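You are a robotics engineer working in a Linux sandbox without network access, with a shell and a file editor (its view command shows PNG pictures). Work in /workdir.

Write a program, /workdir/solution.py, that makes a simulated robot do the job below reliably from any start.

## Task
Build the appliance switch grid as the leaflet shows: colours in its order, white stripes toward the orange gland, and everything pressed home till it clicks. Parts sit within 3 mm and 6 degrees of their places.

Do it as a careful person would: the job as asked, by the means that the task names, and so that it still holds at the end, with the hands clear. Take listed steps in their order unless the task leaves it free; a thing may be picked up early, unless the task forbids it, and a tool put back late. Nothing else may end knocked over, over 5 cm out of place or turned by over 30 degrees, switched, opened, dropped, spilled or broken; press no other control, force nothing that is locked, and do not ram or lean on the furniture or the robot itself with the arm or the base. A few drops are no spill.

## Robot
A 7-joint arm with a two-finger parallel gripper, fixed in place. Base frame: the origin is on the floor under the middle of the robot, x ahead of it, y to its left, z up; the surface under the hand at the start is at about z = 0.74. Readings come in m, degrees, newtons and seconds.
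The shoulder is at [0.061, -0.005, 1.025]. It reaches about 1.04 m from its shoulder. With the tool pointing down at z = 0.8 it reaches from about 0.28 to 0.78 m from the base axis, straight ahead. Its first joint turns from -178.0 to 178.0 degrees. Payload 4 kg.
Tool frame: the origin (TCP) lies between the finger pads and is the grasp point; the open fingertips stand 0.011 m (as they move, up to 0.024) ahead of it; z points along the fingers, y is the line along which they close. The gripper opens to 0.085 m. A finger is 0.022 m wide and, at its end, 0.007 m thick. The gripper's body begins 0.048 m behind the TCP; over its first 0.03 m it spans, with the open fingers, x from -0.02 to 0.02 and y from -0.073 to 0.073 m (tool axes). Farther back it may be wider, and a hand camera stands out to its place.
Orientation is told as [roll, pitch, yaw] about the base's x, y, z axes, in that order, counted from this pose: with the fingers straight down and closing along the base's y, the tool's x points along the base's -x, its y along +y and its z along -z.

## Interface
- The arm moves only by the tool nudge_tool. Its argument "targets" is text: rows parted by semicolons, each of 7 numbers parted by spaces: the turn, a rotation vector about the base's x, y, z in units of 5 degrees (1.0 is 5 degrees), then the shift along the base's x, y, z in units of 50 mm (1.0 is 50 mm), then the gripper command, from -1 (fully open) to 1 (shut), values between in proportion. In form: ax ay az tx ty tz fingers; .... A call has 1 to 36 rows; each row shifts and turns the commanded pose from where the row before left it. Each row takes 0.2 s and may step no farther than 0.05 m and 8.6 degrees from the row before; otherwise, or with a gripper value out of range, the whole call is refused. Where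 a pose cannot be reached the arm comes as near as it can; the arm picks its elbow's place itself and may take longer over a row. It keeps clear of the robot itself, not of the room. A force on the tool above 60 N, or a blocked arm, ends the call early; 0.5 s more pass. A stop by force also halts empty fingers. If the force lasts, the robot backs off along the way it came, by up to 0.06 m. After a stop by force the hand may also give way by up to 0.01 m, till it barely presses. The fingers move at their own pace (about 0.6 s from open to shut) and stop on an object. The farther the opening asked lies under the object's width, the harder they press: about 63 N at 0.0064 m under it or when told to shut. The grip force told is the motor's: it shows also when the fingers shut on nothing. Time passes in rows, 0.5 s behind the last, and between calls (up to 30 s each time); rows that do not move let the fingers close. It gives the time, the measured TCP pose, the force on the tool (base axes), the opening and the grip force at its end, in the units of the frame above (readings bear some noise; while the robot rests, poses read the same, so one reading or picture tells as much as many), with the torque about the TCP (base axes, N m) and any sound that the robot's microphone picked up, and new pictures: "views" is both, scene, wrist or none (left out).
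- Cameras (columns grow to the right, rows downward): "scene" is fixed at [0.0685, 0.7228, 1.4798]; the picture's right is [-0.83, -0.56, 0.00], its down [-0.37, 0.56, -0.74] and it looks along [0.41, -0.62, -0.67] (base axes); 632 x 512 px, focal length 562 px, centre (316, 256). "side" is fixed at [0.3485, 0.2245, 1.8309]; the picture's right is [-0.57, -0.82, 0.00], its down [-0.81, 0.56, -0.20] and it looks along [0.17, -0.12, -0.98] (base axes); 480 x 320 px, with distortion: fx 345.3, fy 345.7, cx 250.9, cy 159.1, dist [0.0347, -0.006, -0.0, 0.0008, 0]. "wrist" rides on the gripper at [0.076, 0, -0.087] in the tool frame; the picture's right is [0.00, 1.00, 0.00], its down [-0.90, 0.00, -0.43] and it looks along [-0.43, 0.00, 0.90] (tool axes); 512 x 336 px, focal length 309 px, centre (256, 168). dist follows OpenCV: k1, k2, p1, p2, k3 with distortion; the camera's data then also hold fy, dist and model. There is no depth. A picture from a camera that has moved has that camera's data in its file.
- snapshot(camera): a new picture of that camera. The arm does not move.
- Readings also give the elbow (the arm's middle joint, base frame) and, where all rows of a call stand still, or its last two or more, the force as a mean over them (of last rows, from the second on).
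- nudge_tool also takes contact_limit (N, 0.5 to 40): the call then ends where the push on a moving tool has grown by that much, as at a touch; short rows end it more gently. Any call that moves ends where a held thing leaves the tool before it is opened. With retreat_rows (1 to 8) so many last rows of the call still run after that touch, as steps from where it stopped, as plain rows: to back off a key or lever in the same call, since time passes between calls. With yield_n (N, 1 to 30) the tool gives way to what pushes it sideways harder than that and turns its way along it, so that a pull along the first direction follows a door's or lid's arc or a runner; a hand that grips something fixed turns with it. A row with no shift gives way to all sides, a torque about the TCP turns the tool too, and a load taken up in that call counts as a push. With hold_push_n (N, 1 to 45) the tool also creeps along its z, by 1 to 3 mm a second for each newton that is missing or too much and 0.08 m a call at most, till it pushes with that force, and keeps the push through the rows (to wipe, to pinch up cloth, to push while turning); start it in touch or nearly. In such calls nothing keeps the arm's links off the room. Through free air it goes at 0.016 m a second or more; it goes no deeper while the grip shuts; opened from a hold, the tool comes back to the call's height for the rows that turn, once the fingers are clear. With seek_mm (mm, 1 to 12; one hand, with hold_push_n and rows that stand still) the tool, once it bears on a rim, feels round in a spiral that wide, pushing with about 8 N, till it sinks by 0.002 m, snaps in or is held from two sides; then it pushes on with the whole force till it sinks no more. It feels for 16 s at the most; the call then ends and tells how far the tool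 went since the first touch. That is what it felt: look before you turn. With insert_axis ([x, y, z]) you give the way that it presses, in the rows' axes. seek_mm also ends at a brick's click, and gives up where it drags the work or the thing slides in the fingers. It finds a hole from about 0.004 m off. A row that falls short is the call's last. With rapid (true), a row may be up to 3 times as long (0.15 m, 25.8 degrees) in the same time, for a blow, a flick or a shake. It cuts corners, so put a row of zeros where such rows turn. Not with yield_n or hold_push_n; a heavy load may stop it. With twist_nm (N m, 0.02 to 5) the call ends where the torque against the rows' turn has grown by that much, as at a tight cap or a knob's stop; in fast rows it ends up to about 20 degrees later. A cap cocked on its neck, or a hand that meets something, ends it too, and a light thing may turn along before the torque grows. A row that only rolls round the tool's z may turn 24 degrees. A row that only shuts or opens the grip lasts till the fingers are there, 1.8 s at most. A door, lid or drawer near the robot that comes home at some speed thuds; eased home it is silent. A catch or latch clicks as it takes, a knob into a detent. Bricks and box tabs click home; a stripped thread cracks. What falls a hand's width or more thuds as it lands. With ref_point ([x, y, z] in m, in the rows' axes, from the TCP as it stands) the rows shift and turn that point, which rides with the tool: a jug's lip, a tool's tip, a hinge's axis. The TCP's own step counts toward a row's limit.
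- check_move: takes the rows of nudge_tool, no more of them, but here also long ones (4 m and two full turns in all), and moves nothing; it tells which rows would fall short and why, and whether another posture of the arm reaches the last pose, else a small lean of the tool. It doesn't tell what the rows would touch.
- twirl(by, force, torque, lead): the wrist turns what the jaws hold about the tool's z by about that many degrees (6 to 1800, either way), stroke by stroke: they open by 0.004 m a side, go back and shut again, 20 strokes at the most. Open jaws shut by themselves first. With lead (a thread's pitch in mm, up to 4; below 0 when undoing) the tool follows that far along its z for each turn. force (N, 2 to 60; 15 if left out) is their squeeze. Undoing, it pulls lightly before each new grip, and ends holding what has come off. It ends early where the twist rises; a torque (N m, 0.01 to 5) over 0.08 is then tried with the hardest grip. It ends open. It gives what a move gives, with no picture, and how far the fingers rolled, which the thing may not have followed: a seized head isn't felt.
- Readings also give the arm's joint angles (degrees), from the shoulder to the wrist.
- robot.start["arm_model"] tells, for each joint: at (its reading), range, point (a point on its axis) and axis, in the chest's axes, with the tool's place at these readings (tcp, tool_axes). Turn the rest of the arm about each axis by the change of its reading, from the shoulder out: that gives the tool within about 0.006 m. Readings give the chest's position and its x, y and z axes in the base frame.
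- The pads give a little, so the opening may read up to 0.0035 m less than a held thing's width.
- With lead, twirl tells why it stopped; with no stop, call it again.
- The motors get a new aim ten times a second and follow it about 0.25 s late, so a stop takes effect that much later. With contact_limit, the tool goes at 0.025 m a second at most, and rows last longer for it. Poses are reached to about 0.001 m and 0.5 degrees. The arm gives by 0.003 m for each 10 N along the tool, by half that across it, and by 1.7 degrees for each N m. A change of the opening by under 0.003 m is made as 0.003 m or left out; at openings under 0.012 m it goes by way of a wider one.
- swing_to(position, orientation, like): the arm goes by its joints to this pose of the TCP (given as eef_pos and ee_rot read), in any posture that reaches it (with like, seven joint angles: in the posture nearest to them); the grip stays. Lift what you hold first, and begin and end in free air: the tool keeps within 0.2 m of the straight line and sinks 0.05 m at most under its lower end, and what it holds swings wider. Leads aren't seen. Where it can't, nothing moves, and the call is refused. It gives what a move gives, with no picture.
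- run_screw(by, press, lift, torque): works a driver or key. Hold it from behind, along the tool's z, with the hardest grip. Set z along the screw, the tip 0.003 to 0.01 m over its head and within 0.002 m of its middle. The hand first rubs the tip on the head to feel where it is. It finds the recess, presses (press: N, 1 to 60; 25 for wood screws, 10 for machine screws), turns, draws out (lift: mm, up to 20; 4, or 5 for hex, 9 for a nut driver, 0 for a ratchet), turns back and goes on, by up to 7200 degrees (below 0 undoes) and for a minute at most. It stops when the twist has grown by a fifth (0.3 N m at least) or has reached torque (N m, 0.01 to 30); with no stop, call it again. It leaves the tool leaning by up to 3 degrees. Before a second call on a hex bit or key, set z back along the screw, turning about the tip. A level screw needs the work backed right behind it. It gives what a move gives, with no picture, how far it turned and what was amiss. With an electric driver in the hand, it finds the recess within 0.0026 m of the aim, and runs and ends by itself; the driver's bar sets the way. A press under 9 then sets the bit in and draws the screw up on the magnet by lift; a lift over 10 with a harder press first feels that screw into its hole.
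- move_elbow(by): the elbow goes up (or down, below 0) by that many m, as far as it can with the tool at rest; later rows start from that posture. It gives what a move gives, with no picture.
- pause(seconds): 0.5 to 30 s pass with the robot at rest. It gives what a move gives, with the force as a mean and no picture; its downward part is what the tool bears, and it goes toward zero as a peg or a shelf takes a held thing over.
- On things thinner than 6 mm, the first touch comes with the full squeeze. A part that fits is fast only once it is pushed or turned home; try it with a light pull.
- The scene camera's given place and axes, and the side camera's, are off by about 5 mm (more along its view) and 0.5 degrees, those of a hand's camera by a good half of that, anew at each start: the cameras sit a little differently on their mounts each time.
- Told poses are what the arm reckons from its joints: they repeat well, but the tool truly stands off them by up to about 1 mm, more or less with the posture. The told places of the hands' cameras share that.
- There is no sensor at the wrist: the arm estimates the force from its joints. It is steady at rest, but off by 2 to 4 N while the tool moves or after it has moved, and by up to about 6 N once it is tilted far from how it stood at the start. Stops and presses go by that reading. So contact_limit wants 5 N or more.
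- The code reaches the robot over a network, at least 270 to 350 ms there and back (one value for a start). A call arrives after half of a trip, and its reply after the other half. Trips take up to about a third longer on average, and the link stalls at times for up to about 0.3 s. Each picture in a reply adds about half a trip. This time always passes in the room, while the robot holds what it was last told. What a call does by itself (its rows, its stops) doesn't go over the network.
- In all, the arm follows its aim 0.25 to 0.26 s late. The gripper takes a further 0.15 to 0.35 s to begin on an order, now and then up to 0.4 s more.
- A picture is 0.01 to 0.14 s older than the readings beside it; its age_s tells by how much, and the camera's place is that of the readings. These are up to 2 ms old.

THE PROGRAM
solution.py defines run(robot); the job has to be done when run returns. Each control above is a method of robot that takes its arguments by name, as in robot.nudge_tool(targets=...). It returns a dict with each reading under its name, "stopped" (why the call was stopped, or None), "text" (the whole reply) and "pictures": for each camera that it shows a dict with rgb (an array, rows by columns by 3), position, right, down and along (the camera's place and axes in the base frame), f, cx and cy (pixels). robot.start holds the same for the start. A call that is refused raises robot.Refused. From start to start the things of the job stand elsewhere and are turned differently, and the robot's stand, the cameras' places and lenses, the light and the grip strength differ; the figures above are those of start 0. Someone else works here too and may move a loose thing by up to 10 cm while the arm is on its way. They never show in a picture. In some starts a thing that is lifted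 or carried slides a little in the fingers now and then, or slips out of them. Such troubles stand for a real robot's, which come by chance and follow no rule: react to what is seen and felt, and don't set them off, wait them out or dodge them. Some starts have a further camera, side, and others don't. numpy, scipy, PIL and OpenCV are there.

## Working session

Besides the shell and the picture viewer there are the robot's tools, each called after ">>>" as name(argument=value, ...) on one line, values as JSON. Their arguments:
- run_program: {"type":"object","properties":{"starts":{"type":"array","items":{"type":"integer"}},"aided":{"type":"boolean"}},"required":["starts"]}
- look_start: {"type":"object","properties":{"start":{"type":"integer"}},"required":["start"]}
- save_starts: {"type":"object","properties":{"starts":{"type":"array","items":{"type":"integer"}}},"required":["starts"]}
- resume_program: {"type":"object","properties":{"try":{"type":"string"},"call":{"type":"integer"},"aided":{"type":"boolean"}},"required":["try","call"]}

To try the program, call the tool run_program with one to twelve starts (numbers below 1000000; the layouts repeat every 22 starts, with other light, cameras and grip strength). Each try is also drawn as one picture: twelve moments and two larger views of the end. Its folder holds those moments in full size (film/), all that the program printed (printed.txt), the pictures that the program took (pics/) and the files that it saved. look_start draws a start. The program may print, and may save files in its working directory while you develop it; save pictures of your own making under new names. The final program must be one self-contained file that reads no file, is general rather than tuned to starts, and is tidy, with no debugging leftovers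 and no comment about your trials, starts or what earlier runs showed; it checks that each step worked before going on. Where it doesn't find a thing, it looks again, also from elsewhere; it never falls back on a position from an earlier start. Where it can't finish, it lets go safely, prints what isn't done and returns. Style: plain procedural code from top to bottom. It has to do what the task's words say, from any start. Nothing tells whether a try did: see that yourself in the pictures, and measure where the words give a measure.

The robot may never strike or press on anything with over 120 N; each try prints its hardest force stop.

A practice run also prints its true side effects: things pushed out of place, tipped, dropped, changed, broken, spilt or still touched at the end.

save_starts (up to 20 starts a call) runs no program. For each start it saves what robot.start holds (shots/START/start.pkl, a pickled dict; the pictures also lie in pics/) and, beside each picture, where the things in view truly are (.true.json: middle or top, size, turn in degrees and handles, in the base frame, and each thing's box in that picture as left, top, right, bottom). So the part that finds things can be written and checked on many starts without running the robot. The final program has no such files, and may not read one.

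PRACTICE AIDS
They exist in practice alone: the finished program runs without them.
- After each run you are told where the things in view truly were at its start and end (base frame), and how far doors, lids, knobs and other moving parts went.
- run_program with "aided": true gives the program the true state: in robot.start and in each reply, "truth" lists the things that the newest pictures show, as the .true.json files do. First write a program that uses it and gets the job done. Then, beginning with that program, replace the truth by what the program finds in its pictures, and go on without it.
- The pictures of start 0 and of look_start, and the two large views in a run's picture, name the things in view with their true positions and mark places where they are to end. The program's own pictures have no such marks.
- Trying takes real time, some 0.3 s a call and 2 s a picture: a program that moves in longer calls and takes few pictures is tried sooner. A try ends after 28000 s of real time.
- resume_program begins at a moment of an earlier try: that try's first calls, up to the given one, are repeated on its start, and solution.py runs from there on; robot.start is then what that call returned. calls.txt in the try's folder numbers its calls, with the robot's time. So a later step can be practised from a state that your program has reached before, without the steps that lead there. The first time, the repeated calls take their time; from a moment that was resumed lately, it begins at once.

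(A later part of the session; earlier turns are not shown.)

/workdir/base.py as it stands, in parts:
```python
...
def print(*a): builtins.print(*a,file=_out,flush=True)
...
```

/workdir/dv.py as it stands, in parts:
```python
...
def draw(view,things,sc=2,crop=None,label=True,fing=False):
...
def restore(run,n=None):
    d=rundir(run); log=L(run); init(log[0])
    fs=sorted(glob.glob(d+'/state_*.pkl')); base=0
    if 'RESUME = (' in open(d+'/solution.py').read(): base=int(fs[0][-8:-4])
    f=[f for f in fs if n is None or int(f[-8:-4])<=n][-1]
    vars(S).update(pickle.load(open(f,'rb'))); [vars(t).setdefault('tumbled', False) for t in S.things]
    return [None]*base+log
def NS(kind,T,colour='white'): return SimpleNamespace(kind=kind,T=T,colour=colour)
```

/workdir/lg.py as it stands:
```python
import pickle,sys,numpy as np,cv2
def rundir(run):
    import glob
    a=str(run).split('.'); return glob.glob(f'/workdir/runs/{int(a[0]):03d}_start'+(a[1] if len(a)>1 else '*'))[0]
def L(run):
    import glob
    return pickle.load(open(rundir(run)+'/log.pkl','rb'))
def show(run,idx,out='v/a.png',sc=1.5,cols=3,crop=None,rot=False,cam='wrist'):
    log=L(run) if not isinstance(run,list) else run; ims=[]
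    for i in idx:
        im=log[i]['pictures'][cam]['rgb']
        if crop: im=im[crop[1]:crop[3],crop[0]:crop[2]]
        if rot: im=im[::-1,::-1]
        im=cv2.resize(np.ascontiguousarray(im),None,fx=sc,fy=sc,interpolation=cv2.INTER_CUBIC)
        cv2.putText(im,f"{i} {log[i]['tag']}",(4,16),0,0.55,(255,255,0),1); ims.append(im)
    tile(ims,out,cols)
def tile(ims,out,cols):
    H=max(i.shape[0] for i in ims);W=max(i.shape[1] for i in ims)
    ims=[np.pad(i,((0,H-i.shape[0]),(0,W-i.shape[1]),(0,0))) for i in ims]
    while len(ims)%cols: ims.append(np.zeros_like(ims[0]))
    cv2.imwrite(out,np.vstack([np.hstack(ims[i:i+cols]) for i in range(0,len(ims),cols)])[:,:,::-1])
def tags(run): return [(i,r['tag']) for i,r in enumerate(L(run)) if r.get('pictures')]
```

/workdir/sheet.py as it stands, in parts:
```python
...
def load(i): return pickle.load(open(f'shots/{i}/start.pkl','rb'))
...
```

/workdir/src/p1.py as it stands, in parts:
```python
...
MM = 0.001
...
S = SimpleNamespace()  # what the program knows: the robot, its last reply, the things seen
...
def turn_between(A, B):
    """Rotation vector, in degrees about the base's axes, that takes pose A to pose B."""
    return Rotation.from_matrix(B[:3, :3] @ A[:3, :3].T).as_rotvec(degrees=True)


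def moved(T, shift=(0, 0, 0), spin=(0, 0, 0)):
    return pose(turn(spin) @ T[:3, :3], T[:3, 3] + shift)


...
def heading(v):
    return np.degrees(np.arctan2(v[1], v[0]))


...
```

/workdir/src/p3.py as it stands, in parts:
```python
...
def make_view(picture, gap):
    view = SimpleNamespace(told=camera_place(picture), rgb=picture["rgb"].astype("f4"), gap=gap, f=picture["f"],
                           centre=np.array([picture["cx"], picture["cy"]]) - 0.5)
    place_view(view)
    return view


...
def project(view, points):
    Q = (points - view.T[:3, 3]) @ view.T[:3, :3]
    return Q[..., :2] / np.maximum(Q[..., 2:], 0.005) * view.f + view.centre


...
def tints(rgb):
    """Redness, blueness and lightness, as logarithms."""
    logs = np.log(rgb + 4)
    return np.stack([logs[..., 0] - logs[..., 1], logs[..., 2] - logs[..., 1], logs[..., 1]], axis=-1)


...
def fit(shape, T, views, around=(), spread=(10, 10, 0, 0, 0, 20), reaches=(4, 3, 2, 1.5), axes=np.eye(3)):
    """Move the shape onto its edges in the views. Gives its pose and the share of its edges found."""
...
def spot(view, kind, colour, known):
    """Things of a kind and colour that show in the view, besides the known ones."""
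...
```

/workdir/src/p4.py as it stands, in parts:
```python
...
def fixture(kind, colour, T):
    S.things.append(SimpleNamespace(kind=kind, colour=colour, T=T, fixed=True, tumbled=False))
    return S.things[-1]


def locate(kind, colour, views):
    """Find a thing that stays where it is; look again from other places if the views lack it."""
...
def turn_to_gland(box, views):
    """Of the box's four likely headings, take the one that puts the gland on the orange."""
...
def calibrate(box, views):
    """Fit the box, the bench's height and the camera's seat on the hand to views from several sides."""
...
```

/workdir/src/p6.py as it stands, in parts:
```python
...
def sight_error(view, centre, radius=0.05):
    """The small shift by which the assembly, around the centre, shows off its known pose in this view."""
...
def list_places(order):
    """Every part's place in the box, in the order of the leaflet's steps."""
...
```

```bash
cd /workdir && cat src/p4.py && ls shots | tr '\n' ' '
```

```text
# ---------------------------------------------------------------- looking around

def camera_pose(target, distance, bearing, slant):
    """The hand's pose from which the camera looks at the target, slanting toward the bearing."""
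    R = turn(Z, bearing + 180) @ turn(Y, slant + angle(S.mount[:3, 2], Z)) @ TOOL_DOWN
    return pose(R, target - R @ (S.mount[:3, 3] + distance * S.mount[:3, 2]))


def can_look_from(H, target, ignored=None):
    room, height = hand_room(H, FULL_OPENING, others())
    eye = apply(H, S.mount[:3, 3])
    return (spare_reach(H) > 4 and room > 0.02 and height > 0.045
            and not hidden_by(others(ignored), eye, target[None])[0])


def viewpoints(target, distance, ignored=None, slants=(-10, 10, -25, 25, 35)):
    outward = heading(target - S.shoulder)
    for farther, higher in ((0, 0), (0.06, 0), (0, 0.08)):
        for side in (0, 40, -40, 80, -80):
            for slant in slants:
                H = camera_pose(target + higher * Z, distance + farther, outward + side, slant)
                if can_look_from(H, target + higher * Z, ignored):
                    yield H
                    break


def view_from(H):
    """Take a picture from this pose of the empty hand; None if it cannot get there."""
    if not travel(H):
        return None
    if opening() < FULL_OPENING - 0.003:
        set_opening(FULL_OPENING)
    raise_elbow()
    return take_view()


def view_of(target, distance, ignored=None, skip=0, **options):
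    """A picture of the target, from the best place or, with skip, from another one."""
    places = list(itertools.islice(viewpoints(target, distance, ignored, **options), skip + 2))
    for H in places[skip:] + places[:skip]:
        view = view_from(H)
        if view is not None:
            return view
    raise Stuck("there is no place to look from")


def sweep(height, shift=0):
    """Pictures of the bench, in two arcs around the robot."""
    near = [(0.47, bearing, -5) for bearing in (-30, 5, 40)]
    far = [(0.76, bearing, 12) for bearing in (52, 34, 16, -2, -20, -38)]
    for radius, bearing, slant in near + far:
        target = S.shoulder * (1, 1, 0) + radius * turn(Z, bearing + shift) @ X + S.bench * Z
        H = camera_pose(target, height, bearing + shift, slant)
        view = view_from(H) if hand_room(H, FULL_OPENING, others())[0] > 0.02 else None
        if view is not None:
            yield view


def fixture(kind, colour, T):
    S.things.append(SimpleNamespace(kind=kind, colour=colour, T=T, fixed=True, tumbled=False))
    return S.things[-1]


def locate(kind, colour, views):
    """Find a thing that stays where it is; look again from other places if the views lack it."""
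    for shift in (9, -9, None):
        found = [thing for view in views for thing in spot(view, kind, colour, S.things)]
        if found:
            best = max(found, key=lambda thing: thing.merit + 0.3 * thing.shown)
            return fixture(kind, colour, fit(S.shapes[kind], best.T, views, S.things, reaches=(6, 4, 3))[0])
        if shift is not None:
            views = list(sweep(0.5, shift))
    raise Stuck(f"the {kind} is not to be seen")


def turn_to_gland(box, views):
    """Of the box's four likely headings, take the one that puts the gland on the orange."""
    gland = S.shapes["box"].solids[2]
    headings = [box.T @ pose(turn(Z, yaw)) for yaw in range(0, 360, 90)]
    orange = [sum((colours(view)["orange"] * silhouette(view, [gland], T)).sum() for view in views) for T in headings]
    if max(orange) < 30 or sorted(orange)[-2] > 0.5 * max(orange):
        raise Stuck("the box's gland is not to be seen")
    box.T = headings[int(np.argmax(orange))]


def calibrate(box, views):
    """Fit the box, the bench's height and the camera's seat on the hand to views from several sides."""
    shape, so_far = S.shapes["box"], np.zeros(12 + 3 * len(views))
    spread = [5, 5, 0.7, 0, 0, 3] + [3, 3, 3, 0.4, 0.4, 0.4] + [0.3] * 3 * len(views)
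    for reach in (10, 8, 6, 4, 3, 2, 1.5, 1.5):
        pivot, found = box.T[:3, 3], []
        for k, view in enumerate(views):
            points, along = outline(view, shape, box.T, others(box))
            offset, weight, slope = match_edges(view, points, along, reach)
            arm_error = np.zeros((len(points), 3 * len(views)))
            arm_error[:, 3 * k:3 * k + 3] = slope * MM
            camera = -motion_rows(slope, points - view.T[:3, 3], view.T[:3, :3])
            found.append((np.c_[motion_rows(slope, points - pivot), camera, arm_error], offset, weight))
        rows, offset, weight = (np.concatenate(column) for column in zip(*found))
        step = robust_step(rows, offset, weight, reach, spread, so_far)
        so_far[:12] += step[:12]
        box.T = moved(box.T, step[:3] * MM, step[3:6])
        S.camera_fix = S.camera_fix @ pose(turn(step[9:12]), step[6:9] * MM)
        for view in views:
            place_view(view)
    S.bench = box.T[2, 3]
    return np.average(np.abs(offset - rows @ step) < 0.7, weights=weight)


def from_edge():
    """How far each cell of the bench's grid lies inside its edge."""
    _, labels, stats, _ = cv2.connectedComponentsWithStats(cv2.morphologyEx(S.bare.astype("u1"), cv2.MORPH_OPEN, None))
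    top = np.argwhere(labels == 1 + stats[1:, cv2.CC_STAT_AREA].argmax())[:, ::-1]
    return cv2.distanceTransform(fill(S.bare.shape, [top]), cv2.DIST_L2, 3) * 0.02


def well_on_bench(point):
    return norm((BENCH_GRID[from_edge() > 0.03] - point)[:, :2], axis=1).min() < 0.02


def free_spots(radius, things, near):
    """Bare places of this radius on the bench at a handy distance; roomy ones near the given point come first."""
    awkward = np.abs(norm((BENCH_GRID - S.shoulder)[..., :2], axis=2) - 0.52)
    bare = (cv2.distanceTransform(S.bare.astype("u1"), cv2.DIST_L2, 3) * 0.02 > radius + 0.015) & (awkward < 0.13)
    cells = BENCH_GRID[bare] + S.bench * Z
    room = np.min([distance_to(S.shapes[t.kind], apply(inv(t.T), cells + 0.005 * Z)) for t in things], axis=0)
    merit = (np.minimum(room - radius, 0.06) - 0.15 * awkward[bare] + 0.25 * np.minimum(from_edge()[bare], 0.27)
             - 0.08 * norm(cells - near, axis=1) - 0.02 * norm(cells - S.box.T[:3, 3], axis=1))
    spots = []
    for k in np.argsort(-merit):
        if room[k] > radius + 0.012 and all(norm(cells[k] - other) > 0.05 for other in spots):
            spots.append(cells[k])
    return spots[:20]


def calibrate_fingers():
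    """Find where the fingers stand against the camera: sideways by sight, lengthwise by touching the bench."""
    set_opening(0.03)
    spots = free_spots(0.04, S.things, S.aim[:3, 3])
    if not spots:
        raise Stuck("there is no free place on the bench")
    H = pose(turn(Z, heading(spots[0] - S.shoulder) + 180) @ TOOL_DOWN, spots[0] + tip_ahead(0.03) * Z)
    if not travel(moved(H, 0.012 * Z)):
        raise Stuck("the bench is out of reach")
    view = take_view()
    view.fingers[:] = 0
    seen, _ = fit(make_shape(finger_pads(view.gap), 1), view.hand, [view], (), (0.15, 1, 0.15, 0, 0, 0), axes=H[:3, :3])
    heights = []
    for _ in range(3):
        follow([moved(H, -0.005 * Z)], 0.003, contact_limit=6)
        heights.append(hand()[2, 3] - tip_ahead(opening()) - S.bench)
        follow([moved(H, 0.008 * Z)])
    S.hand_offset = pose(p=(0, (inv(view.hand) @ seen)[1, 3], np.clip(np.mean(heights), -0.003, 0.003)))
    S.aim = S.aim @ S.hand_offset


def study_box(box, far_views):
    target = apply(box.T, 0.035 * Z)
    outward, views = heading(target - S.shoulder), []
    for side, slant, distance in ((0, -5, 0.33), (0, 25, 0.24), (0, -35, 0.24), (70, -25, 0.22), (70, 15, 0.26),
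                                  (130, -25, 0.26), (-70, -25, 0.22), (-70, 15, 0.26), (-130, -25, 0.26)):
        H = camera_pose(target, distance, outward + side, slant)
        view = view_from(H) if can_look_from(H, target, box) else None
        if view is not None:
            views.append(view)
    turn_to_gland(box, views + far_views)
    if len(views) < 4 or calibrate(box, views) < 0.5:
        raise Stuck("the box could not be measured")
    return views


def colour_order(view, leaflet):
    """The switches' colours in the leaflet's plan view, left to right with the gland on top."""
    grid = np.mgrid[0:0.21:MM, 0.005:0.1:MM, 0:1][..., 0].transpose(1, 2, 0)
    pixels, places = project(view, apply(leaflet.T, grid)), {}
    for colour in SWITCH_COLOURS:
        mask = (sample(colours(view)[colour], pixels) > 0.5).astype("u1")
        mask = cv2.morphologyEx(mask, cv2.MORPH_CLOSE, np.ones((2, 2)))
        count, _, stats, centres = cv2.connectedComponentsWithStats(cv2.erode(mask, np.ones((2, 2))))
        places[colour] = [centres[k][::-1] for k in range(1, count) if stats[k, cv2.CC_STAT_AREA] > 3]
    warm = sample(np.maximum(colours(view)["orange"], colours(view)["red"]), pixels) > 0.5
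    for row in itertools.product(*places.values()):
        row = np.array(row)
        gaps = np.diff(np.sort(row[:, 0]))
        if np.ptp(row[:, 1]) < 3 and 5 < gaps.min() and np.ptp(gaps) < 3:
            off = np.argwhere(warm) - row.mean(0)
            gland = off[(np.abs(off[:, 0]) < gaps.mean()) & (np.abs(off[:, 1]) > gaps.mean()), 1]
            if len(gland) > 5:
                return [SWITCH_COLOURS[k] for k in np.argsort(row[:, 0] * np.sign(np.median(gland)))]
    return None


def read_leaflet(leaflet):
    for skip in range(4):
        view = view_of(apply(leaflet.T, (0.1, 0.05, 0.002)), 0.26, skip=skip, slants=(25, 15, 35, 5))
        take_in(view)
        order = colour_order(view, leaflet)
        if order:
            return order
    raise Stuck("the leaflet's colour order could not be read")


def read_rack(rack):
    """Find the fuses that stand in the rack, and tell their colours by how red they are."""
    shape, readings = S.shapes["fuse"], []
    for skip in range(8):
        view = view_of(apply(rack.T, 0.015 * Z), 0.19, rack, skip, slants=(35, -35, 25, -25))
        rack.T, _ = fit(S.shapes["rack"], rack.T, [view], others(rack))
        take_in(view)
        fuses, redness = [], []
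        for x in SLOTS:
            T, support = fit(shape, rack.T @ pose(p=x * MM * X), [view], others(), (0.3, 0.3, 0, 0, 0, 0), (2, 1.5))
            facing = pose(turn(Z, heading((view.T - T)[:3, 3])), T[:3, 3])
            body = apply(facing, block((3,), (-1, 0, 1), range(12, 17)) * MM)
            if support > 0.4 and in_picture(view, body).all() and not hidden_by(others(), view.T[:3, 3], body).any():
                fuses.append(T)
                redness.append(tints(sample(view.rgb, project(view, body)[None])[0].mean(0))[0] - S.wood[0])
        dbg("fuses", np.round(redness, 2))
        if len(fuses) == 4:
            readings.append(redness)
            redness = np.mean(readings, axis=0)
            if np.diff(np.sort(redness))[::2].min() > 0.24 / np.sqrt(len(readings)):
                for k, name in zip(np.argsort(redness), ("black", "brown", "brown", "red")):
                    fixture("fuse", name, fuses[k]).slot = inv(rack.T) @ fuses[k]
                return
    raise Stuck("the fuses in the rack could not be told apart")


def survey():
    """Learn where everything is. Gives the switches' colours in the leaflet's order."""
    views = list(sweep(0.46))
    bench = [tints(view.rgb)[:200].reshape(-1, 3) for view in views]
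    S.wood = np.median(np.vstack(bench), axis=0)
    box = locate("box", "mixed", views)
    leaflet = locate("leaflet", "white", views)
    close_views = study_box(box, views)
    for view in views:
        place_view(view)
    leaflet.T, _ = fit(S.shapes["leaflet"], leaflet.T, views, others(leaflet))
    fixture("foot", "grey", leaflet.T @ pose(turn(X, -60)))
    S.box, S.assembly, S.rack = box, [box], locate("rack", "brown", views)
    plates = [plate for view in views for plate in spot(view, "plate", "white", S.things)]
    for plate in sorted(plates, key=lambda plate: -plate.merit)[:1]:
        if plate.T[2, 3] > S.bench + 0.01:
            fixture("stand", "brown", moved(plate.T, (S.bench - plate.T[2, 3]) * Z))
    for view in views + close_views:
        take_in(view)
    order = read_leaflet(leaflet)
    calibrate_fingers()
    read_rack(S.rack)
    return order


# ---------------------------------------------------------------- looking at a part, and for one

def loose(kind, colour):
    """The parts of this sort that are still to be fitted, in the order in which to take them."""
    found = [t for t in S.things if (t.kind, t.colour) == (kind, colour) and not hasattr(t, "site")]
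    return sorted(found, key=lambda t: (not t.tumbled, not hasattr(t, "held"), norm(middle(t) - S.shoulder)))


def clutter(view, kind, colour, margin, spared=None):
    """The pixels taken up by known things that can pass for such a part."""
    dark = ["black", "grey", "brown"]
    shows = dict(leaflet=[colour], foot=[colour], box=dark, frame=dark, rack=dark, stand=dark, plate=dark, cap=dark,
                 fuse=["white", *dark])
    if kind == "fuse":
        return covered(view, others(spared), margin) & ~rack_top(view)
    return covered(view, [t for t in others(spared) if colour in (t.colour, *shows.get(t.kind, ()))], margin)


def views_around(target, distance):
    """Pictures of the target from three sides."""
    poses = [H for slant in (-10, -30, 10) for H in itertools.islice(viewpoints(target, distance, slants=(slant,)), 5)]
    chosen = poses[:1]
    while 0 < len(chosen) < min(3, len(poses)):
        chosen.append(max(poses, key=lambda H: min(angle((H @ S.mount)[:3, 2], (C @ S.mount)[:3, 2]) for C in chosen)))
    return [view for view in map(view_from, chosen) if view is not None]


def cut_out(view, evidence, point, radius):
    """A small picture of the evidence around the point, with its own camera data."""
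    scale = 22 * norm(point - view.T[:3, 3]) / (view.f * radius)
    corner = 40 - scale * project(view, point)
    smooth = cv2.GaussianBlur(evidence, (0, 0), 0.5 / scale)
    return SimpleNamespace(T=view.T, f=view.f * scale, centre=view.centre * scale + corner,
                           rgb=cv2.warpAffine(smooth, np.c_[scale * np.eye(2), corner], (81, 81)))


def settle(thing, views):
    """A round part that seems nearly to stand or to lie flat does so exactly."""
    shape, lean = S.shapes[thing.kind], angle(thing.T[:3, 2], Z)
    off = 90 * round(lean / 90) - lean
    if abs(off) < 9:
        R = turn(turn(Z, heading(thing.T[:3, 2])) @ Y, off) @ thing.T[:3, :3]
        T = pose(R, middle(thing) - R @ shape.middle)
        points = apply(T, shape.points)
        rooms = points[:, 2].min() - S.bench, room_around(points, 0, S.things)
        drop = next((room for room in rooms if abs(room) < 0.0035), 0)
        thing.T, _ = fit(shape, moved(T, -drop * Z), views, S.things, (2, 2, 0, 0, 0, 4))


def tumbled_pose(kind, colour, point, leeway, views):
    """The part within the leeway of the point, in whatever pose best explains the views."""
    shape, rng = S.shapes[kind], np.random.default_rng(0)
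    unknown = [clutter(view, kind, colour, 0.001) for view in views]
    evidence = [((2 * likeness(view, kind, colour) - 1) * ~mask).astype("f4") for view, mask in zip(views, unknown)]
    grid = (point * (1, 1, 0) + S.bench * Z
            + np.mgrid[-0.04:0.041:0.003, -0.04:0.041:0.003, 0.003:0.1:0.003].reshape(3, -1).T)
    blurs = [0.4 * shape.radius * view.f / norm(point - view.T[:3, 3]) for view in views]
    votes = sum(np.sqrt(sample(cv2.GaussianBlur(e.clip(0), (0, 0), blur), project(view, grid)[None])[0])
                for view, e, blur in zip(views, evidence, blurs))
    point = grid[np.argmax(votes * (1 - (norm((grid - point)[:, :2], axis=1) / leeway) ** 2))]
    cuts = [cut_out(view, e, point, shape.radius) for view, e in zip(views, evidence)]

    def rated(R, centre):
        T = pose(R, centre - R @ shape.middle)
        return sum(cut.rgb[silhouette(cut, shape.solids, T) > 0].sum() for cut in cuts), R, centre

    flat = [recognise(view, kind, colour, project(view, point), mask, S.things) for view, mask in zip(views, unknown)]
    starts, best = [thing.T for thing in flat if thing], None
    guesses = sorted((rated(R, point) for R in Rotation.random(400, rng).as_matrix()), key=lambda guess: -guess[0])
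    for guess in guesses[:24]:
        for size in np.geomspace(1, 0.1, 120):
            spin, shift = rng.normal(size=(2, 3)) * size
            trial = rated(turn(spin, 12) @ guess[1], guess[2] + shift * 0.08 * shape.radius)
            guess = trial if trial[0] > guess[0] else guess
        starts.append(pose(guess[1], guess[2] - guess[1] @ shape.middle))
    for T in starts:
        thing = SimpleNamespace(kind=kind, colour=colour, fixed=False, tumbled=True, view=views[-1], range=np.inf)
        thing.T, thing.support = fit(shape, T, views, S.things, (3, 3, 3, 8, 8, 8), (6, 5, 4, 3, 2, 1.5))
        _, filled, framed = np.mean([agreement(view, thing, mask) for view, mask in zip(views, unknown)], axis=0)
        points = apply(thing.T, shape.points)
        room = min(room_around(points, 0, S.things), points[:, 2].min() - S.bench)
        if kind == "fuse" and room_around(points, 0, [S.rack]) < 0:  # it may stick in one of the holes
            room = 0
        thing.merit = filled + framed - 1 + thing.support - 0.5 * ramp(abs(room), 0.0015, 0.01)
        if best is None or thing.merit > best.merit:
            best = thing
    dbg("  tumbled", kind, middle(best), round(best.merit, 2), round(best.support, 2), best.T[2, :3])
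    if kind in ROUND:
        settle(best, views)
    return best


def study(kind, colour, point, least_merit):
    """Look from several sides at a part that may lean or lie on something. Gives the part, or None."""
    views = views_around(point + 0.01 * Z, 0.17 + 1.2 * S.shapes[kind].radius)
    things = [tumbled_pose(kind, colour, point, leeway, views) for leeway in (0.015, 0.07) if len(views) > 1]
    return max((thing for thing in things if thing.merit > least_merit), key=lambda thing: thing.merit, default=None)


def strays(view, kind, colour):
    """Where the view shows patches of the part's colour and size that no known thing explains."""
    shape, points = S.shapes[kind], []
    left = (likeness(view, kind, colour) > 0.5) & ~clutter(view, kind, colour, 0.003)
    count, labels, _, centres = cv2.connectedComponentsWithStats(left.astype("u1"))
    areas = np.bincount(labels.ravel(), (left * view.pixel_area).ravel(), count)
    least_area = 0.35 * np.sort(np.ptp(shape.corners, axis=0))[1] * shape.radius
    for k in np.argsort(-areas)[:5]:
        if least_area < areas[k] < 6 * shape.radius ** 2:
            high, low = (on_level(view, centres[k], S.bench + height) for height in (0.065, 0.015))
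            points.append(high if over_box(pose(p=high), -0.015) else low)
    return [point for point in points if well_on_bench(point)]


def views_over(points):
    """Pictures from over these points, and then of the whole bench."""
    done = []
    for point in points:
        target = point * (1, 1, 0) + (S.bench + 0.09) * Z
        if all(norm(target - other) > 0.08 for other in done):
            done.append(target)
            for H in itertools.islice(viewpoints(target, 0.22), 1):
                view = view_from(H)
                if view is not None:
                    yield view
    for height, shift in ((0.36, 0), (0.36, 9), (0.46, -9)):
        yield from sweep(height, shift)


def search(kind, colour, points):
    """Look for a missing part, first at these points. Tells whether it was found."""
    known, studied = len(loose(kind, colour)), []
    for view in views_over(points):
        take_in(view)
        if len(loose(kind, colour)) > known:
            return True
        likely = [middle(t) for t in spot(view, kind, colour, S.things)] if kind == "fuse" else []
        for point in likely + strays(view, kind, colour)[:2 if len(studied) < 10 else 0]:
            if all(norm(point - other) > 0.02 for other in studied):
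                studied.append(point)
                expected = any(norm((point - other)[:2]) < 0.07 for other in points)
                thing = study(kind, colour, point, 1.03 if expected else 1.17)
                if thing is not None:
                    S.things.append(thing)
                    return True
    return False


def stands_in_rack(fuse, view):
    S.rack.T, _ = fit(S.shapes["rack"], S.rack.T, [view], others(S.rack), (2, 2, 0, 0, 0, 1))
    slot = S.rack.T @ fuse.slot
    fuse.T, support = fit(S.shapes["fuse"], slot, [view], others(fuse), (0.3, 0.3, 0, 0, 0, 0), (2, 1.5))
    fuse.view = view
    dbg("in rack", round(support, 2))
    return support > 0.58


def hollowness(view, centre, facing):
    """How much the middle of a cap's end differs in lightness from its rim, as a logarithm."""
    R = Rotation.align_vectors([facing], [Z])[0].as_matrix()
    inner, rim = (tints(sample(view.rgb, project(view, centre + lathe(*rings) @ R.T * MM)[None])[0].mean(0))[2]
                  for rings in (((0.8, 0), (1.6, 0), (2.2, 0)), ((5.5, 0), (6.3, 0))))
    return abs(inner - rim)


def find_open_end(cap):
    """Look at one end of the cap, and turn its pose end for end if the opening is at the other one."""
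    places = []
    for end, side, slant in itertools.product((1, -1), range(-180, 180, 20), (-50, -35, -10, 15)):
        centre = middle(cap) + end * 0.0077 * cap.T[:3, 2]
        H = camera_pose(centre, 0.17, heading(centre - S.shoulder) + side, slant)
        places.append((angle(end * cap.T[:3, 2], -(H @ S.mount)[:3, 2]) + abs(side) / 20, end, centre, H))
    for aslant, end, centre, H in sorted(places, key=lambda place: place[0]):
        view = view_from(H) if aslant < 70 and can_look_from(H, centre, cap) else None
        if view is not None:
            T, _ = fit(S.shapes["cap"], cap.T, [view], others(cap), (2, 2, 0, 0, 0, 4))
            hollow = hollowness(view, centre + (T - cap.T)[:3, 3], end * T[:3, 2])
            dbg("  hollow", end, round(aslant), round(float(hollow), 2))
            if (hollow > 0.4) == (end > 0):
                cap.T = cap.T @ pose(turn(X, 180), 2 * S.shapes["cap"].middle)
            return


def look_at(thing):
    """Check from close by how the loose thing lies. Tells whether it is still there."""
    if thing.tumbled:
        return True
    if thing.fixed:
        return any(stands_in_rack(thing, view_of(middle(thing), 0.19, S.rack, skip, slants=(-25, 25, -35, 35)))
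                   for skip in (0, 1))
    for skip in (0, 1) if thing.kind != "fuse" else ():
        view = view_of(middle(thing), 0.17 + 1.2 * S.shapes[thing.kind].radius, thing, skip)
        take_in(view, wanted=thing)
        if not is_known(thing):
            if agreement(view, thing, covered(view, S.things))[1] < 0.45:
                return False
            break
        if thing.view is view and thing.merit > 1.4:
            return True
    seen = is_known(thing) and thing.kind != "fuse"
    forget(thing)
    closer = study(thing.kind, thing.colour, middle(thing), max(1.1, thing.merit) if seen else 1.03)
    if closer is not None:
        vars(thing).update(vars(closer))
    S.things = [t for t in S.things if norm(middle(t) - middle(thing)) > 0.015 or t.kind != thing.kind] + [thing]
    return seen or closer is not None
0 1 10 11 12 13 14 15 16 17 18 19 2 3 4 5 6 7 8 9 
```

```bash
cd /workdir && cat src/p1.py && ls runs | tr '\n' ' '
```

```text
"""Build the appliance switch grid: frames, switches, fuse holders, fuses, caps, cover plate.

Parts are found by fitting their edges in the hand camera's pictures. Poses are 4 x 4
matrices in the base frame, in metres; the shapes of the parts are written in millimetres.
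"""
import contextlib
import functools
import itertools
from types import SimpleNamespace

import cv2
import numpy as np
from numpy.linalg import inv, norm
from scipy.spatial import ConvexHull
from scipy.spatial.transform import Rotation

MM = 0.001
X, Y, Z = np.eye(3)
TOOL_DOWN = np.diag([-1.0, 1.0, -1.0])
FULL_OPENING = 0.085
APPROACH = 0.045  # the hand takes its last look from this far behind a grip
ROUND = ("fuse", "cap")
SLOTS = (-67.5, -22.5, 22.5, 67.5)  # of the fuse rack, in millimetres

S = SimpleNamespace()  # what the program knows: the robot, its last reply, the things seen


class Stuck(Exception):
    """The job cannot go on; the message says why."""


class Dropped(Exception):
    """The held part has left the fingers."""


# ---------------------------------------------------------------- poses

def pose(R=np.eye(3), p=(0, 0, 0)):
    T = np.eye(4)
    T[:3, :3], T[:3, 3] = R, p
    return T


def turn(axis, degrees=1.0):
    return Rotation.from_rotvec(np.multiply(axis, degrees), degrees=True).as_matrix()


def turn_between(A, B):
    """Rotation vector, in degrees about the base's axes, that takes pose A to pose B."""
    return Rotation.from_matrix(B[:3, :3] @ A[:3, :3].T).as_rotvec(degrees=True)


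def moved(T, shift=(0, 0, 0), spin=(0, 0, 0)):
    return pose(turn(spin) @ T[:3, :3], T[:3, 3] + shift)


def apply(T, points):
    return np.asarray(points) @ T[:3, :3].T + T[:3, 3]


def heading(v):
    return np.degrees(np.arctan2(v[1], v[0]))


def angle(a, b):
    return np.degrees(np.arctan2(norm(np.cross(a, b)), np.dot(a, b)))


def wrapped(degrees):
    return (degrees + 180) % 360 - 180


def apart(A, B):
    return norm(A[:2, 3] - B[:2, 3])


# ---------------------------------------------------------------- shapes: unions of convex solids

def block(xs, ys, zs):
    return np.array([[x, y, z] for x in xs for y in ys for z in zs], float)


def stack(*levels):
    """A centred solid from (half x, half y, z) levels."""
    return np.vstack([block((-x, x), (-y, y), (z,)) for x, y, z in levels])


def lathe(*levels, at=(0, 0), sides=24):
    """A round solid from (radius, z) levels."""
    a = np.arange(sides) * 2 * np.pi / sides
    return np.vstack([np.c_[at[0] + r * np.cos(a), at[1] + r * np.sin(a), np.full(sides, z)] for r, z in levels])


def four_windows(half_length, half_window, ys, zs):
    """The bars and ends around a row of four windows."""
    ends = [-half_length] + [x + s * half_window for x in (-42, -14, 14, 42) for s in (-1, 1)] + [half_length]
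    return [block(ends[k:k + 2], ys, zs) for k in range(0, 10, 2)]


def distance_to(shape, points):
    """How far points (in the shape's frame) lie outside it, or a little less; negative inside."""
    heights = points @ shape.planes[:, :3].T + shape.planes[:, 3]
    return np.maximum.reduceat(heights, shape.first, axis=1).min(axis=1)


def make_shape(solids, spacing):
    """Face planes of the solids, and points along the edges that show on their union."""
    solids = [solid * MM for solid in solids]
    planes, rows = [], []
    for solid in solids:
        hull = ConvexHull(solid)
        planes.append(hull.equations[np.unique(hull.equations.round(5) + 0.0, axis=0, return_index=True)[1]])
        for face, corners in enumerate(hull.simplices):
            for k, other in enumerate(hull.neighbors[face]):
                n1, n2 = hull.equations[face, :3], hull.equations[other, :3]
                if other > face and n1 @ n2 < 0.9999:
                    a, b = solid[np.delete(corners, k)]
                    count = max(1, int(norm(b - a) / MM / spacing))
                    rows += [[a + (b - a) * (i + 0.5) / count, (b - a) / norm(b - a), n1, n2] for i in range(count)]
    corners = np.vstack(solids)
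    shape = SimpleNamespace(solids=solids, corners=corners, planes=np.vstack(planes),
                            first=np.cumsum([0] + [len(p) for p in planes[:-1]]),
                            middle=(corners.min(0) + corners.max(0)) / 2, radius=norm(np.ptp(corners, axis=0)) / 2)
    points, along, n1, n2 = np.array(rows).transpose(1, 0, 2)
    cos = (n1 * n2).sum(1, keepdims=True)
    a, b = [(u - cos * v) / np.maximum(1 - cos ** 2, 0.3) * 0.1 * MM for u, v in ((n1, n2), (n2, n1))]
    shows = sum(distance_to(shape, points + probe) < 0 for probe in (a - b, b - a, a + b)) % 2 == 0
    shape.points, shape.along, shape.n1, shape.n2 = points[shows], along[shows], n1[shows], n2[shows]
    shape.sharp = cos[shows, 0] < 0.9
    return shape


def make_shapes():
    """The kit. The box's gland points along its x; a row of modules runs along a frame's x."""
    both = (-1, 1)
    box = [stack((95, 95, 0), (95, 95, 12)), stack((69.5, 69.5, 12), (69.5, 69.5, 15)),
           lathe((10, 72.5), (10, 93), at=(30, 0), sides=16)[:, ::-1]]
    frame = four_windows(56.7, 11.5, (-21.75, 21.75), (0, 10))
    plate = [stack((73.5, 16, 13), (73.5, 16, 16))]
    flanges = []
    for s in both:
        box += [block((s * 69.5, s * 72.5), (-72.5, 72.5), (12, 51.8)),
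                block((-69.5, 69.5), (s * 69.5, s * 72.5), (12, 51.8)),
                block((-69.5, 69.5), (s * 54.9, s * 69.5), (12, 46))]
        box += [lathe((2.4, 46), (2.4, 54), (1.3, 55.5), at=(s * 30, t * 60), sides=12) for t in both]
        box += [lathe((3.8, 12), (3.8, 13), at=(s * 84, t * 84), sides=12) for t in both]
        frame += [block((-66, 66), (s * 21.75, s * 27), (0, 10)), block((s * 63.3, s * 66), (-21.75, 21.75), (0, 10))]
        frame += [block((s * 56.7, s * 63.3), (t * 3.4, t * 21.75), (0, 10)) for t in both]
        plate += four_windows(73.5, 11.35, (s * 16, s * 44), (13, 16))
        plate += [block((-73.5, 73.5), (s * 44, s * 73.5), (13, 16)),
                  block((s * 70.5, s * 73.5), (-73.5, 73.5), (0, 13)),
                  block((-70.5, 70.5), (s * 70.5, s * 73.5), (0, 13))]
        flanges.append(block((-12.55, 12.55), (s * 13, s * 25.05), (0, 3)))
    body = stack((8.8, 19, -24), (10.75, 21, -22), (10.75, 21, 0))
    switch = [body, *flanges, stack((10.75, 13, 0), (10.75, 13, 12.3), (9.5, 11.8, 13.5)),
              stack((8.25, 9.25, 13), (8.25, 9.25, 15.7))]
    holder = [body, *flanges, stack((10.75, 13.1, 0), (10.75, 13.1, 13.5)), lathe((3.6, 13.2), (3.6, 13.65), sides=12)]
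    rack = [stack((90, 14, 0), (90, 14, 9.5))] + [lathe((3.8, 9), (3.8, 10.3), at=(s * 83, 0), sides=12) for s in both]
    return dict(box=make_shape(box, 4), frame=make_shape(frame, 3), plate=make_shape(plate, 4),
                switch=make_shape(switch, 1.5), holder=make_shape(holder, 1.5), rack=make_shape(rack, 3),
                fuse=make_shape([lathe((3.1, 0), (3.1, 25.3))], 1.5),
                cap=make_shape([lathe((8.3, 0), (8.3, 14.3), (7.4, 15.4))], 1.5),
                stand=make_shape([block((-90, 90), (s * 29, s * 41), (0, 24.5)) for s in both], 8),
                leaflet=make_shape([block((-212, 212), (0, 305), (-2, 0))], 8),
                foot=make_shape([block((-212, 212), (0, 193), (0, 2))], 8))


def tip_ahead(gap):
    """How far the fingertips stand ahead of the TCP at this opening."""
    return np.sqrt(0.05715 ** 2 - (gap / 2 - 0.0055) ** 2) - 0.033


def finger_pads(gap):
    h, tip = gap / 2 / MM, tip_ahead(gap) / MM
    side = [(11, -37.5), (11, -3), (10.1, -0.9), (8, 0)]
    return [np.vstack([block((-x, x), (s * h, s * (h + 6.6)), (tip + z,)) for x, z in side]) for s in (-1, 1)]


def finger_links(gap):
    h, tip = gap / 2 / MM, tip_ahead(gap) / MM
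    solids = []
    for s in (-1, 1):
        solids += [np.vstack([block((-7, 7), (s * (h + 6), s * (h + out)), (tip - back,))
                              for out, back in ((10.5, 4.5), (14, 11), (15, 37))]),
                   np.vstack([block((-14, 14), (s * h, s * (h + 16)), (tip - 34,)),
                              block((-20, 20), (s * h, s * (h + 30)), (tip - 48,)),
                              block((-20, 20), (s * 5, s * (64 + h / 4.7)), (-52, -80))])]
    return solids


def hand_body():
    """Palm, wrist and the two cameras that stand out on the tool's +x side."""
    return [lathe((44, -78), (44, -150), (50, -170), (50, -340), sides=16),
            block((30, 105), (-25, 25), (-125, -76)), block((30, 85), (-48, 48), (-200, -150))]
002_start1 003_start0 004_start0 005_start0 006_start0 007_start0 008_start0 009_start1 010_start0 011_start0 012_start0 013_start0 014_start1 015_start1 016_start1 017_start1 018_start1 019_start1 020_start1 021_start1 022_start1 023_start1 024_start0 024_start2 024_start3 025_start0 025_start2 025_start3 025_start4 026_start10 026_start5 026_start6 026_start7 026_start8 026_start9 027_start0 028_start0 029_start0 030_start11 030_start12 030_start13 030_start28 030_start29 030_start32 031_start14 031_start15 031_start16 031_start17 031_start18 031_start35 032_start15 033_start101 033_start19 033_start202 033_start23 033_start37 033_start40 034_start1 034_start23 035_start101 036_start45 036_start46 036_start47 036_start55 036_start57 036_start62 037_start57 038_start55 039_start48 039_start49 039_start50 039_start51 039_start52 039_start53 040_start48 041_start20 041_start21 041_start44 041_start54 041_start56 041_start58 041_start59 041_start60 041_start61 041_start63 041_start77 041_start79 
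```

```bash
cd /workdir && cat > e7.py <<'EOF'
from dv import *
import json
log=restore('39.48',0)
def PV(n,gap,run='041_start21'):
    p=json.load(open(f'runs/{run}/pics/{n}_wrist.json')); p['rgb']=cv2.imread(f'runs/{run}/pics/{n}_wrist.png')[:,:,::-1].copy()
    return make_view(p,gap)
S.camera_fix=np.eye(4)
v0=PV('388',0.085); S.wood=np.median(tints(v0.rgb)[:200].reshape(-1,3),axis=0); S.things=[]
S.bench=0.74
b=[t for t in spot(v0,'box','mixed',[])]
print([(t.T[:3,3],heading(t.T[:3,0]),t.merit) for t in b])
vs=[PV('386',.085),PV('388',.085),PV('350',.085),PV('352',.085),PV('382',.035),PV('370',.026)]
box=fixture('box','mixed',b[0].T); turn_to_gland(box,vs[:2]); print(calibrate(box,vs[:5]), box.T[:3,3],heading(box.T[:3,0]))
S.box=box
pl=list_places(['green','blue','yellow','red']); S.assembly=[box]+pl[:5]; S.things=list(S.assembly)
view=vs[4]; seat=pl[5].T
error=sight_error(view,seat[:3,3])
for h in range(0,19,3):
    T,s=fit(S.shapes['switch'], moved(error @ seat, h * MM * Z), [view], S.assembly, (0.7, 0.7, 2, 0.5, 0.5, 1),(5, 4, 3, 2, 1.5))
    print(h,round(s,2),(T-error@seat)[:3,3]*1000,turn_between(error@seat,T))
im=draw(view,[NS('switch',error@seat,'red')]+S.assembly,sc=5,crop=25)
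im2=draw(view,[],sc=5); uv=project(view,seat[:3,3])*5
tile([im,im2[int(uv[1])-250:int(uv[1])+300,int(uv[0])-330:int(uv[0])+330]],'v/a.png',2)
EOF
python3 e7.py
```

```text
Traceback (most recent call last):
  File "/workdir/e7.py", line 3, in <module>
    log=restore('39.48',0)
  File "/workdir/dv.py", line 35, in restore
    f=[f for f in fs if n is None or int(f[-8:-4])<=n][-1]
      ~~~~~~~~~~~~~~~~~~~~~~~~~~~~~~~~~~~~~~~~~~~~~~~~^^^^
IndexError: list index out of range
```

```bash
cd /workdir && grep -h "seated" runs/03[0-9]*/out.txt | awk '{print $3}' | sort -n | awk '{a[NR]=$1} END {print NR; for(i=1;i<=30;i++) printf "%s ",a[i]; print ""; print a[int(NR/2)]}'; for f in runs/03[0-9]*/out.txt; do awk -v f=$f '/=====/{k=$4" "$5} /seated/{ if ($3<0.66) print f,k,$0}' $f; done | head -50
```

```text
485
0.62 0.64 0.66 0.66 0.66 0.66 0.67 0.67 0.67 0.67 0.68 0.68 0.68 0.68 0.68 0.69 0.69 0.69 0.69 0.69 0.69 0.69 0.69 0.69 0.69 0.7 0.7 0.7 0.7 0.7 
0.81
runs/031_start17/out.txt holder white [386]   seated 0.64 [-0.54  0.34  0.4 ] [-0.14  0.09  0.41]
runs/033_start40/out.txt switch blue [208]   seated 0.62 [-0.44  0.1   0.28] [0.07 0.4  0.14]
```

```bash
cd /workdir && sed -i "s/restore('39.48',0)/restore('39.48',100)/" e7.py && python3 e7.py
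```

```text
[(array([0.5706, 0.0565, 0.74  ]), np.float64(-0.4105427842717019), np.float64(1.0816687749656397))]
0.7703709500310867 [0.5697 0.0508 0.7395] -0.14597563720793869
  sight [-0.0851 -0.0309  0.4907  0.0508 -0.0457  0.1439] 1609
0 0.77 [ 0.1818 -0.6196  0.2644] [0.4    0.1583 0.0708]
3 0.76 [ 0.1596 -0.7506  0.558 ] [0.4588 0.2161 0.0517]
6 0.49 [ 0.2709 -1.2826  6.6332] [0.1237 0.1668 0.0199]
9 0.5 [0.1497 0.4945 9.1456] [-0.033   0.4588  0.0746]
12 0.5 [0.1617 0.3781 9.3736] [-0.0835  0.5343  0.1688]
15 0.39 [ 0.3834  1.5004 12.831 ] [-0.1981  0.3541 -0.395 ]
18 0.45 [ 0.8658  0.3266 16.7565] [-0.0512 -0.3211  0.767 ]
```

```bash
cd /workdir && cat > e8.py <<'EOF'
from dv import *
import json
log=restore('39.48',100)
def PV(n,gap,run='041_start21'):
    p=json.load(open(f'runs/{run}/pics/{n}_wrist.json')); p['rgb']=cv2.imread(f'runs/{run}/pics/{n}_wrist.png')[:,:,::-1].copy()
    return make_view(p,gap)
S.camera_fix=np.eye(4); S.things=[]; S.bench=.74
names=[p.split('/')[-1][:3] for p in sorted(glob.glob('runs/041_start21/pics/*_wrist.png'))[1:]]
ims=[]
for n in names[:20]:
    im=PV(n,.085).rgb.astype('u1'); im=cv2.resize(im,None,fx=.6,fy=.6); cv2.putText(im,n,(4,16),0,.5,(255,255,0),1); ims.append(im)
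tile(ims,'v/b.png',5)
EOF
python3 e8.py
```

```text
(no output)
```

View /workdir/v/b.png

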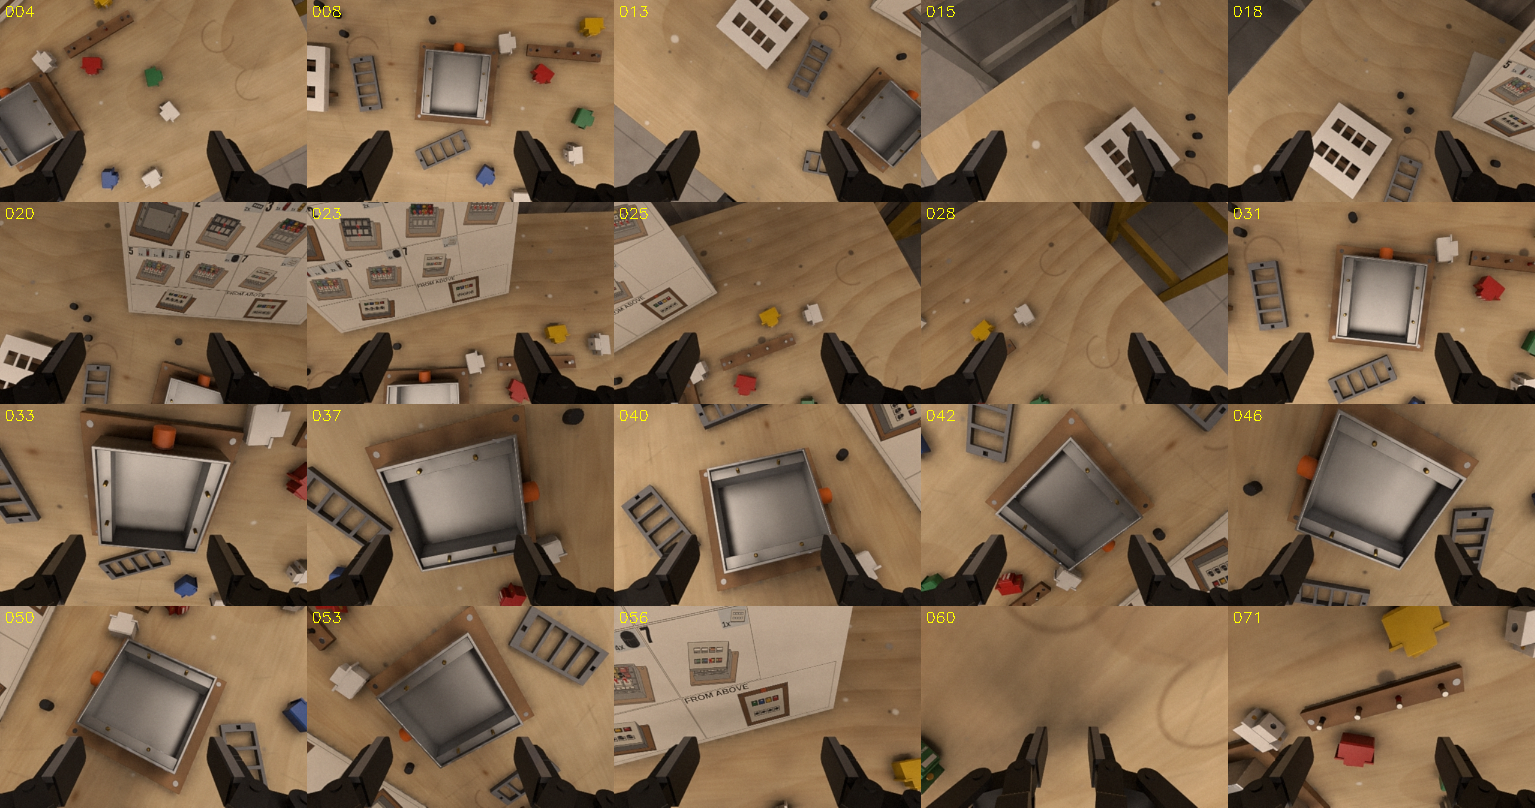

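View /workdir/v/a.png

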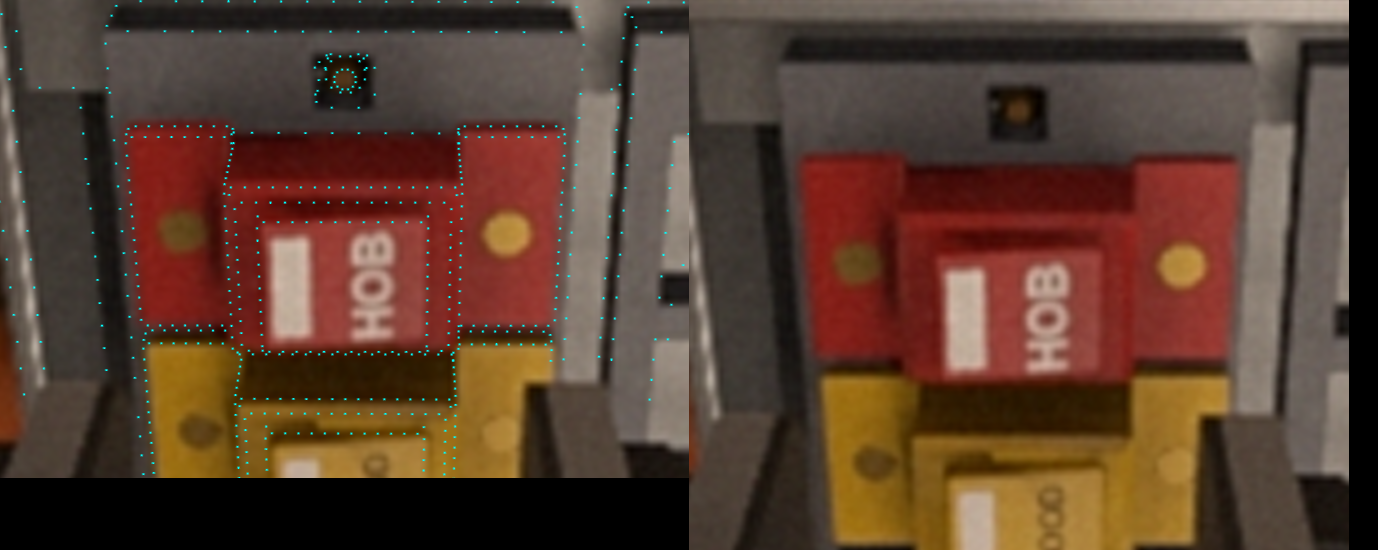

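```bash
cd /workdir && cat > e7.py <<'EOF'
from dv import *
import json
log=restore('39.48',100)
def PV(n,gap,run='041_start21'):
    p=json.load(open(f'runs/{run}/pics/{n}_wrist.json')); p['rgb']=cv2.imread(f'runs/{run}/pics/{n}_wrist.png')[:,:,::-1].copy()
    return make_view(p,gap)
S.camera_fix=np.eye(4); S.things=[]; S.bench=0.74
far=[PV(n,.085) for n in '004 008 013 015 018 020 023 025 028'.split()]
S.wood = np.median(np.vstack([tints(view.rgb)[:200].reshape(-1, 3) for view in far]), axis=0)
box=locate('box','mixed',far); leaflet=locate('leaflet','white',far)
vs=[PV(n,.085) for n in '031 033 037 040 042 046 050 053'.split()]
turn_to_gland(box,vs+far); print(calibrate(box,vs), box.T[:3,3],heading(box.T[:3,0]), S.camera_fix[:3,3]*1000,turn_between(np.eye(4),S.camera_fix))
S.box=box
pl=list_places(['green','blue','yellow','red']); S.assembly=[box]+pl[:5]; S.things=list(S.assembly)
seat=pl[5].T; ims=[]
for n,g in (('363',.026),('370',.026),('382',.035)):
    view=PV(n,g)
    if g<.03:
        load=NS('switch',None,'red')
        load.T,s=max((fit(S.shapes['switch'],moved(seat,(x*MM,y*MM,z*MM)),[view],(),(3,3,3,2,2,2),(5,4,3,2,1.5)) for x in (-3,0,3) for y in (-3,0,3) for z in (33,36,39)),key=lambda p:p[1]); print('load',s,(load.T-seat)[:3,3]*1000)
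        S.things=S.assembly+[load]
    else: S.things=list(S.assembly)
    error=sight_error(view,seat[:3,3])
    ims.append(draw(view,[NS(t.kind,error@t.T) if t is not load else t for t in S.things],sc=3)[250:1000,400:1350])
for h in range(0,19,3):
    T,s=fit(S.shapes['switch'], moved(error @ seat, h * MM * Z), [view], S.assembly, (0.7, 0.7, 2, 0.5, 0.5, 1),(5, 4, 3, 2, 1.5))
    print(h,round(s,2),(T-error@seat)[:3,3]*1000,turn_between(error@seat,T))
tile(ims[1:],'v/a.png',2)
EOF
python3 e7.py
```

```text
0.7314341592724138 [0.568  0.0523 0.7392] -0.1741233608156418 [ 2.635  -0.5462 -7.001 ] [-0.0386  0.1761  0.0129]
load 0.7322023724236437 [ 1.2413 -0.4568 36.3442]
  sight [-0.7655 -1.0713  0.7736  0.0798 -0.0224 -0.0063] 1134
load 0.735054197209258 [-0.3548 -0.1798 36.0731]
  sight [-0.6776 -1.2173  0.8378  0.0756 -0.0164  0.0002] 1135
  sight [-0.5678 -1.0298  1.1275  0.0701 -0.0288 -0.0308] 1604
0 0.48 [ 0.207  -0.5688 -0.0417] [0.3079 0.0599 0.3334]
3 0.48 [ 0.1457 -0.8761  0.5942] [0.3721 0.0874 0.3076]
6 0.34 [-0.3526 -0.6153 10.1932] [ 0.2955 -0.006  -0.2751]
9 0.36 [-0.1412 -0.8122 10.8005] [ 0.1999  0.0674 -0.304 ]
12 0.36 [-0.1779 -0.8081 10.8674] [ 0.1302  0.0096 -0.138 ]
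15 0.39 [ 0.8137 -0.2486 16.9833] [-0.019   0.6622 -0.0751]
18 0.39 [ 0.7557 -0.0771 16.9851] [-0.0267  0.4933  0.2871]
```

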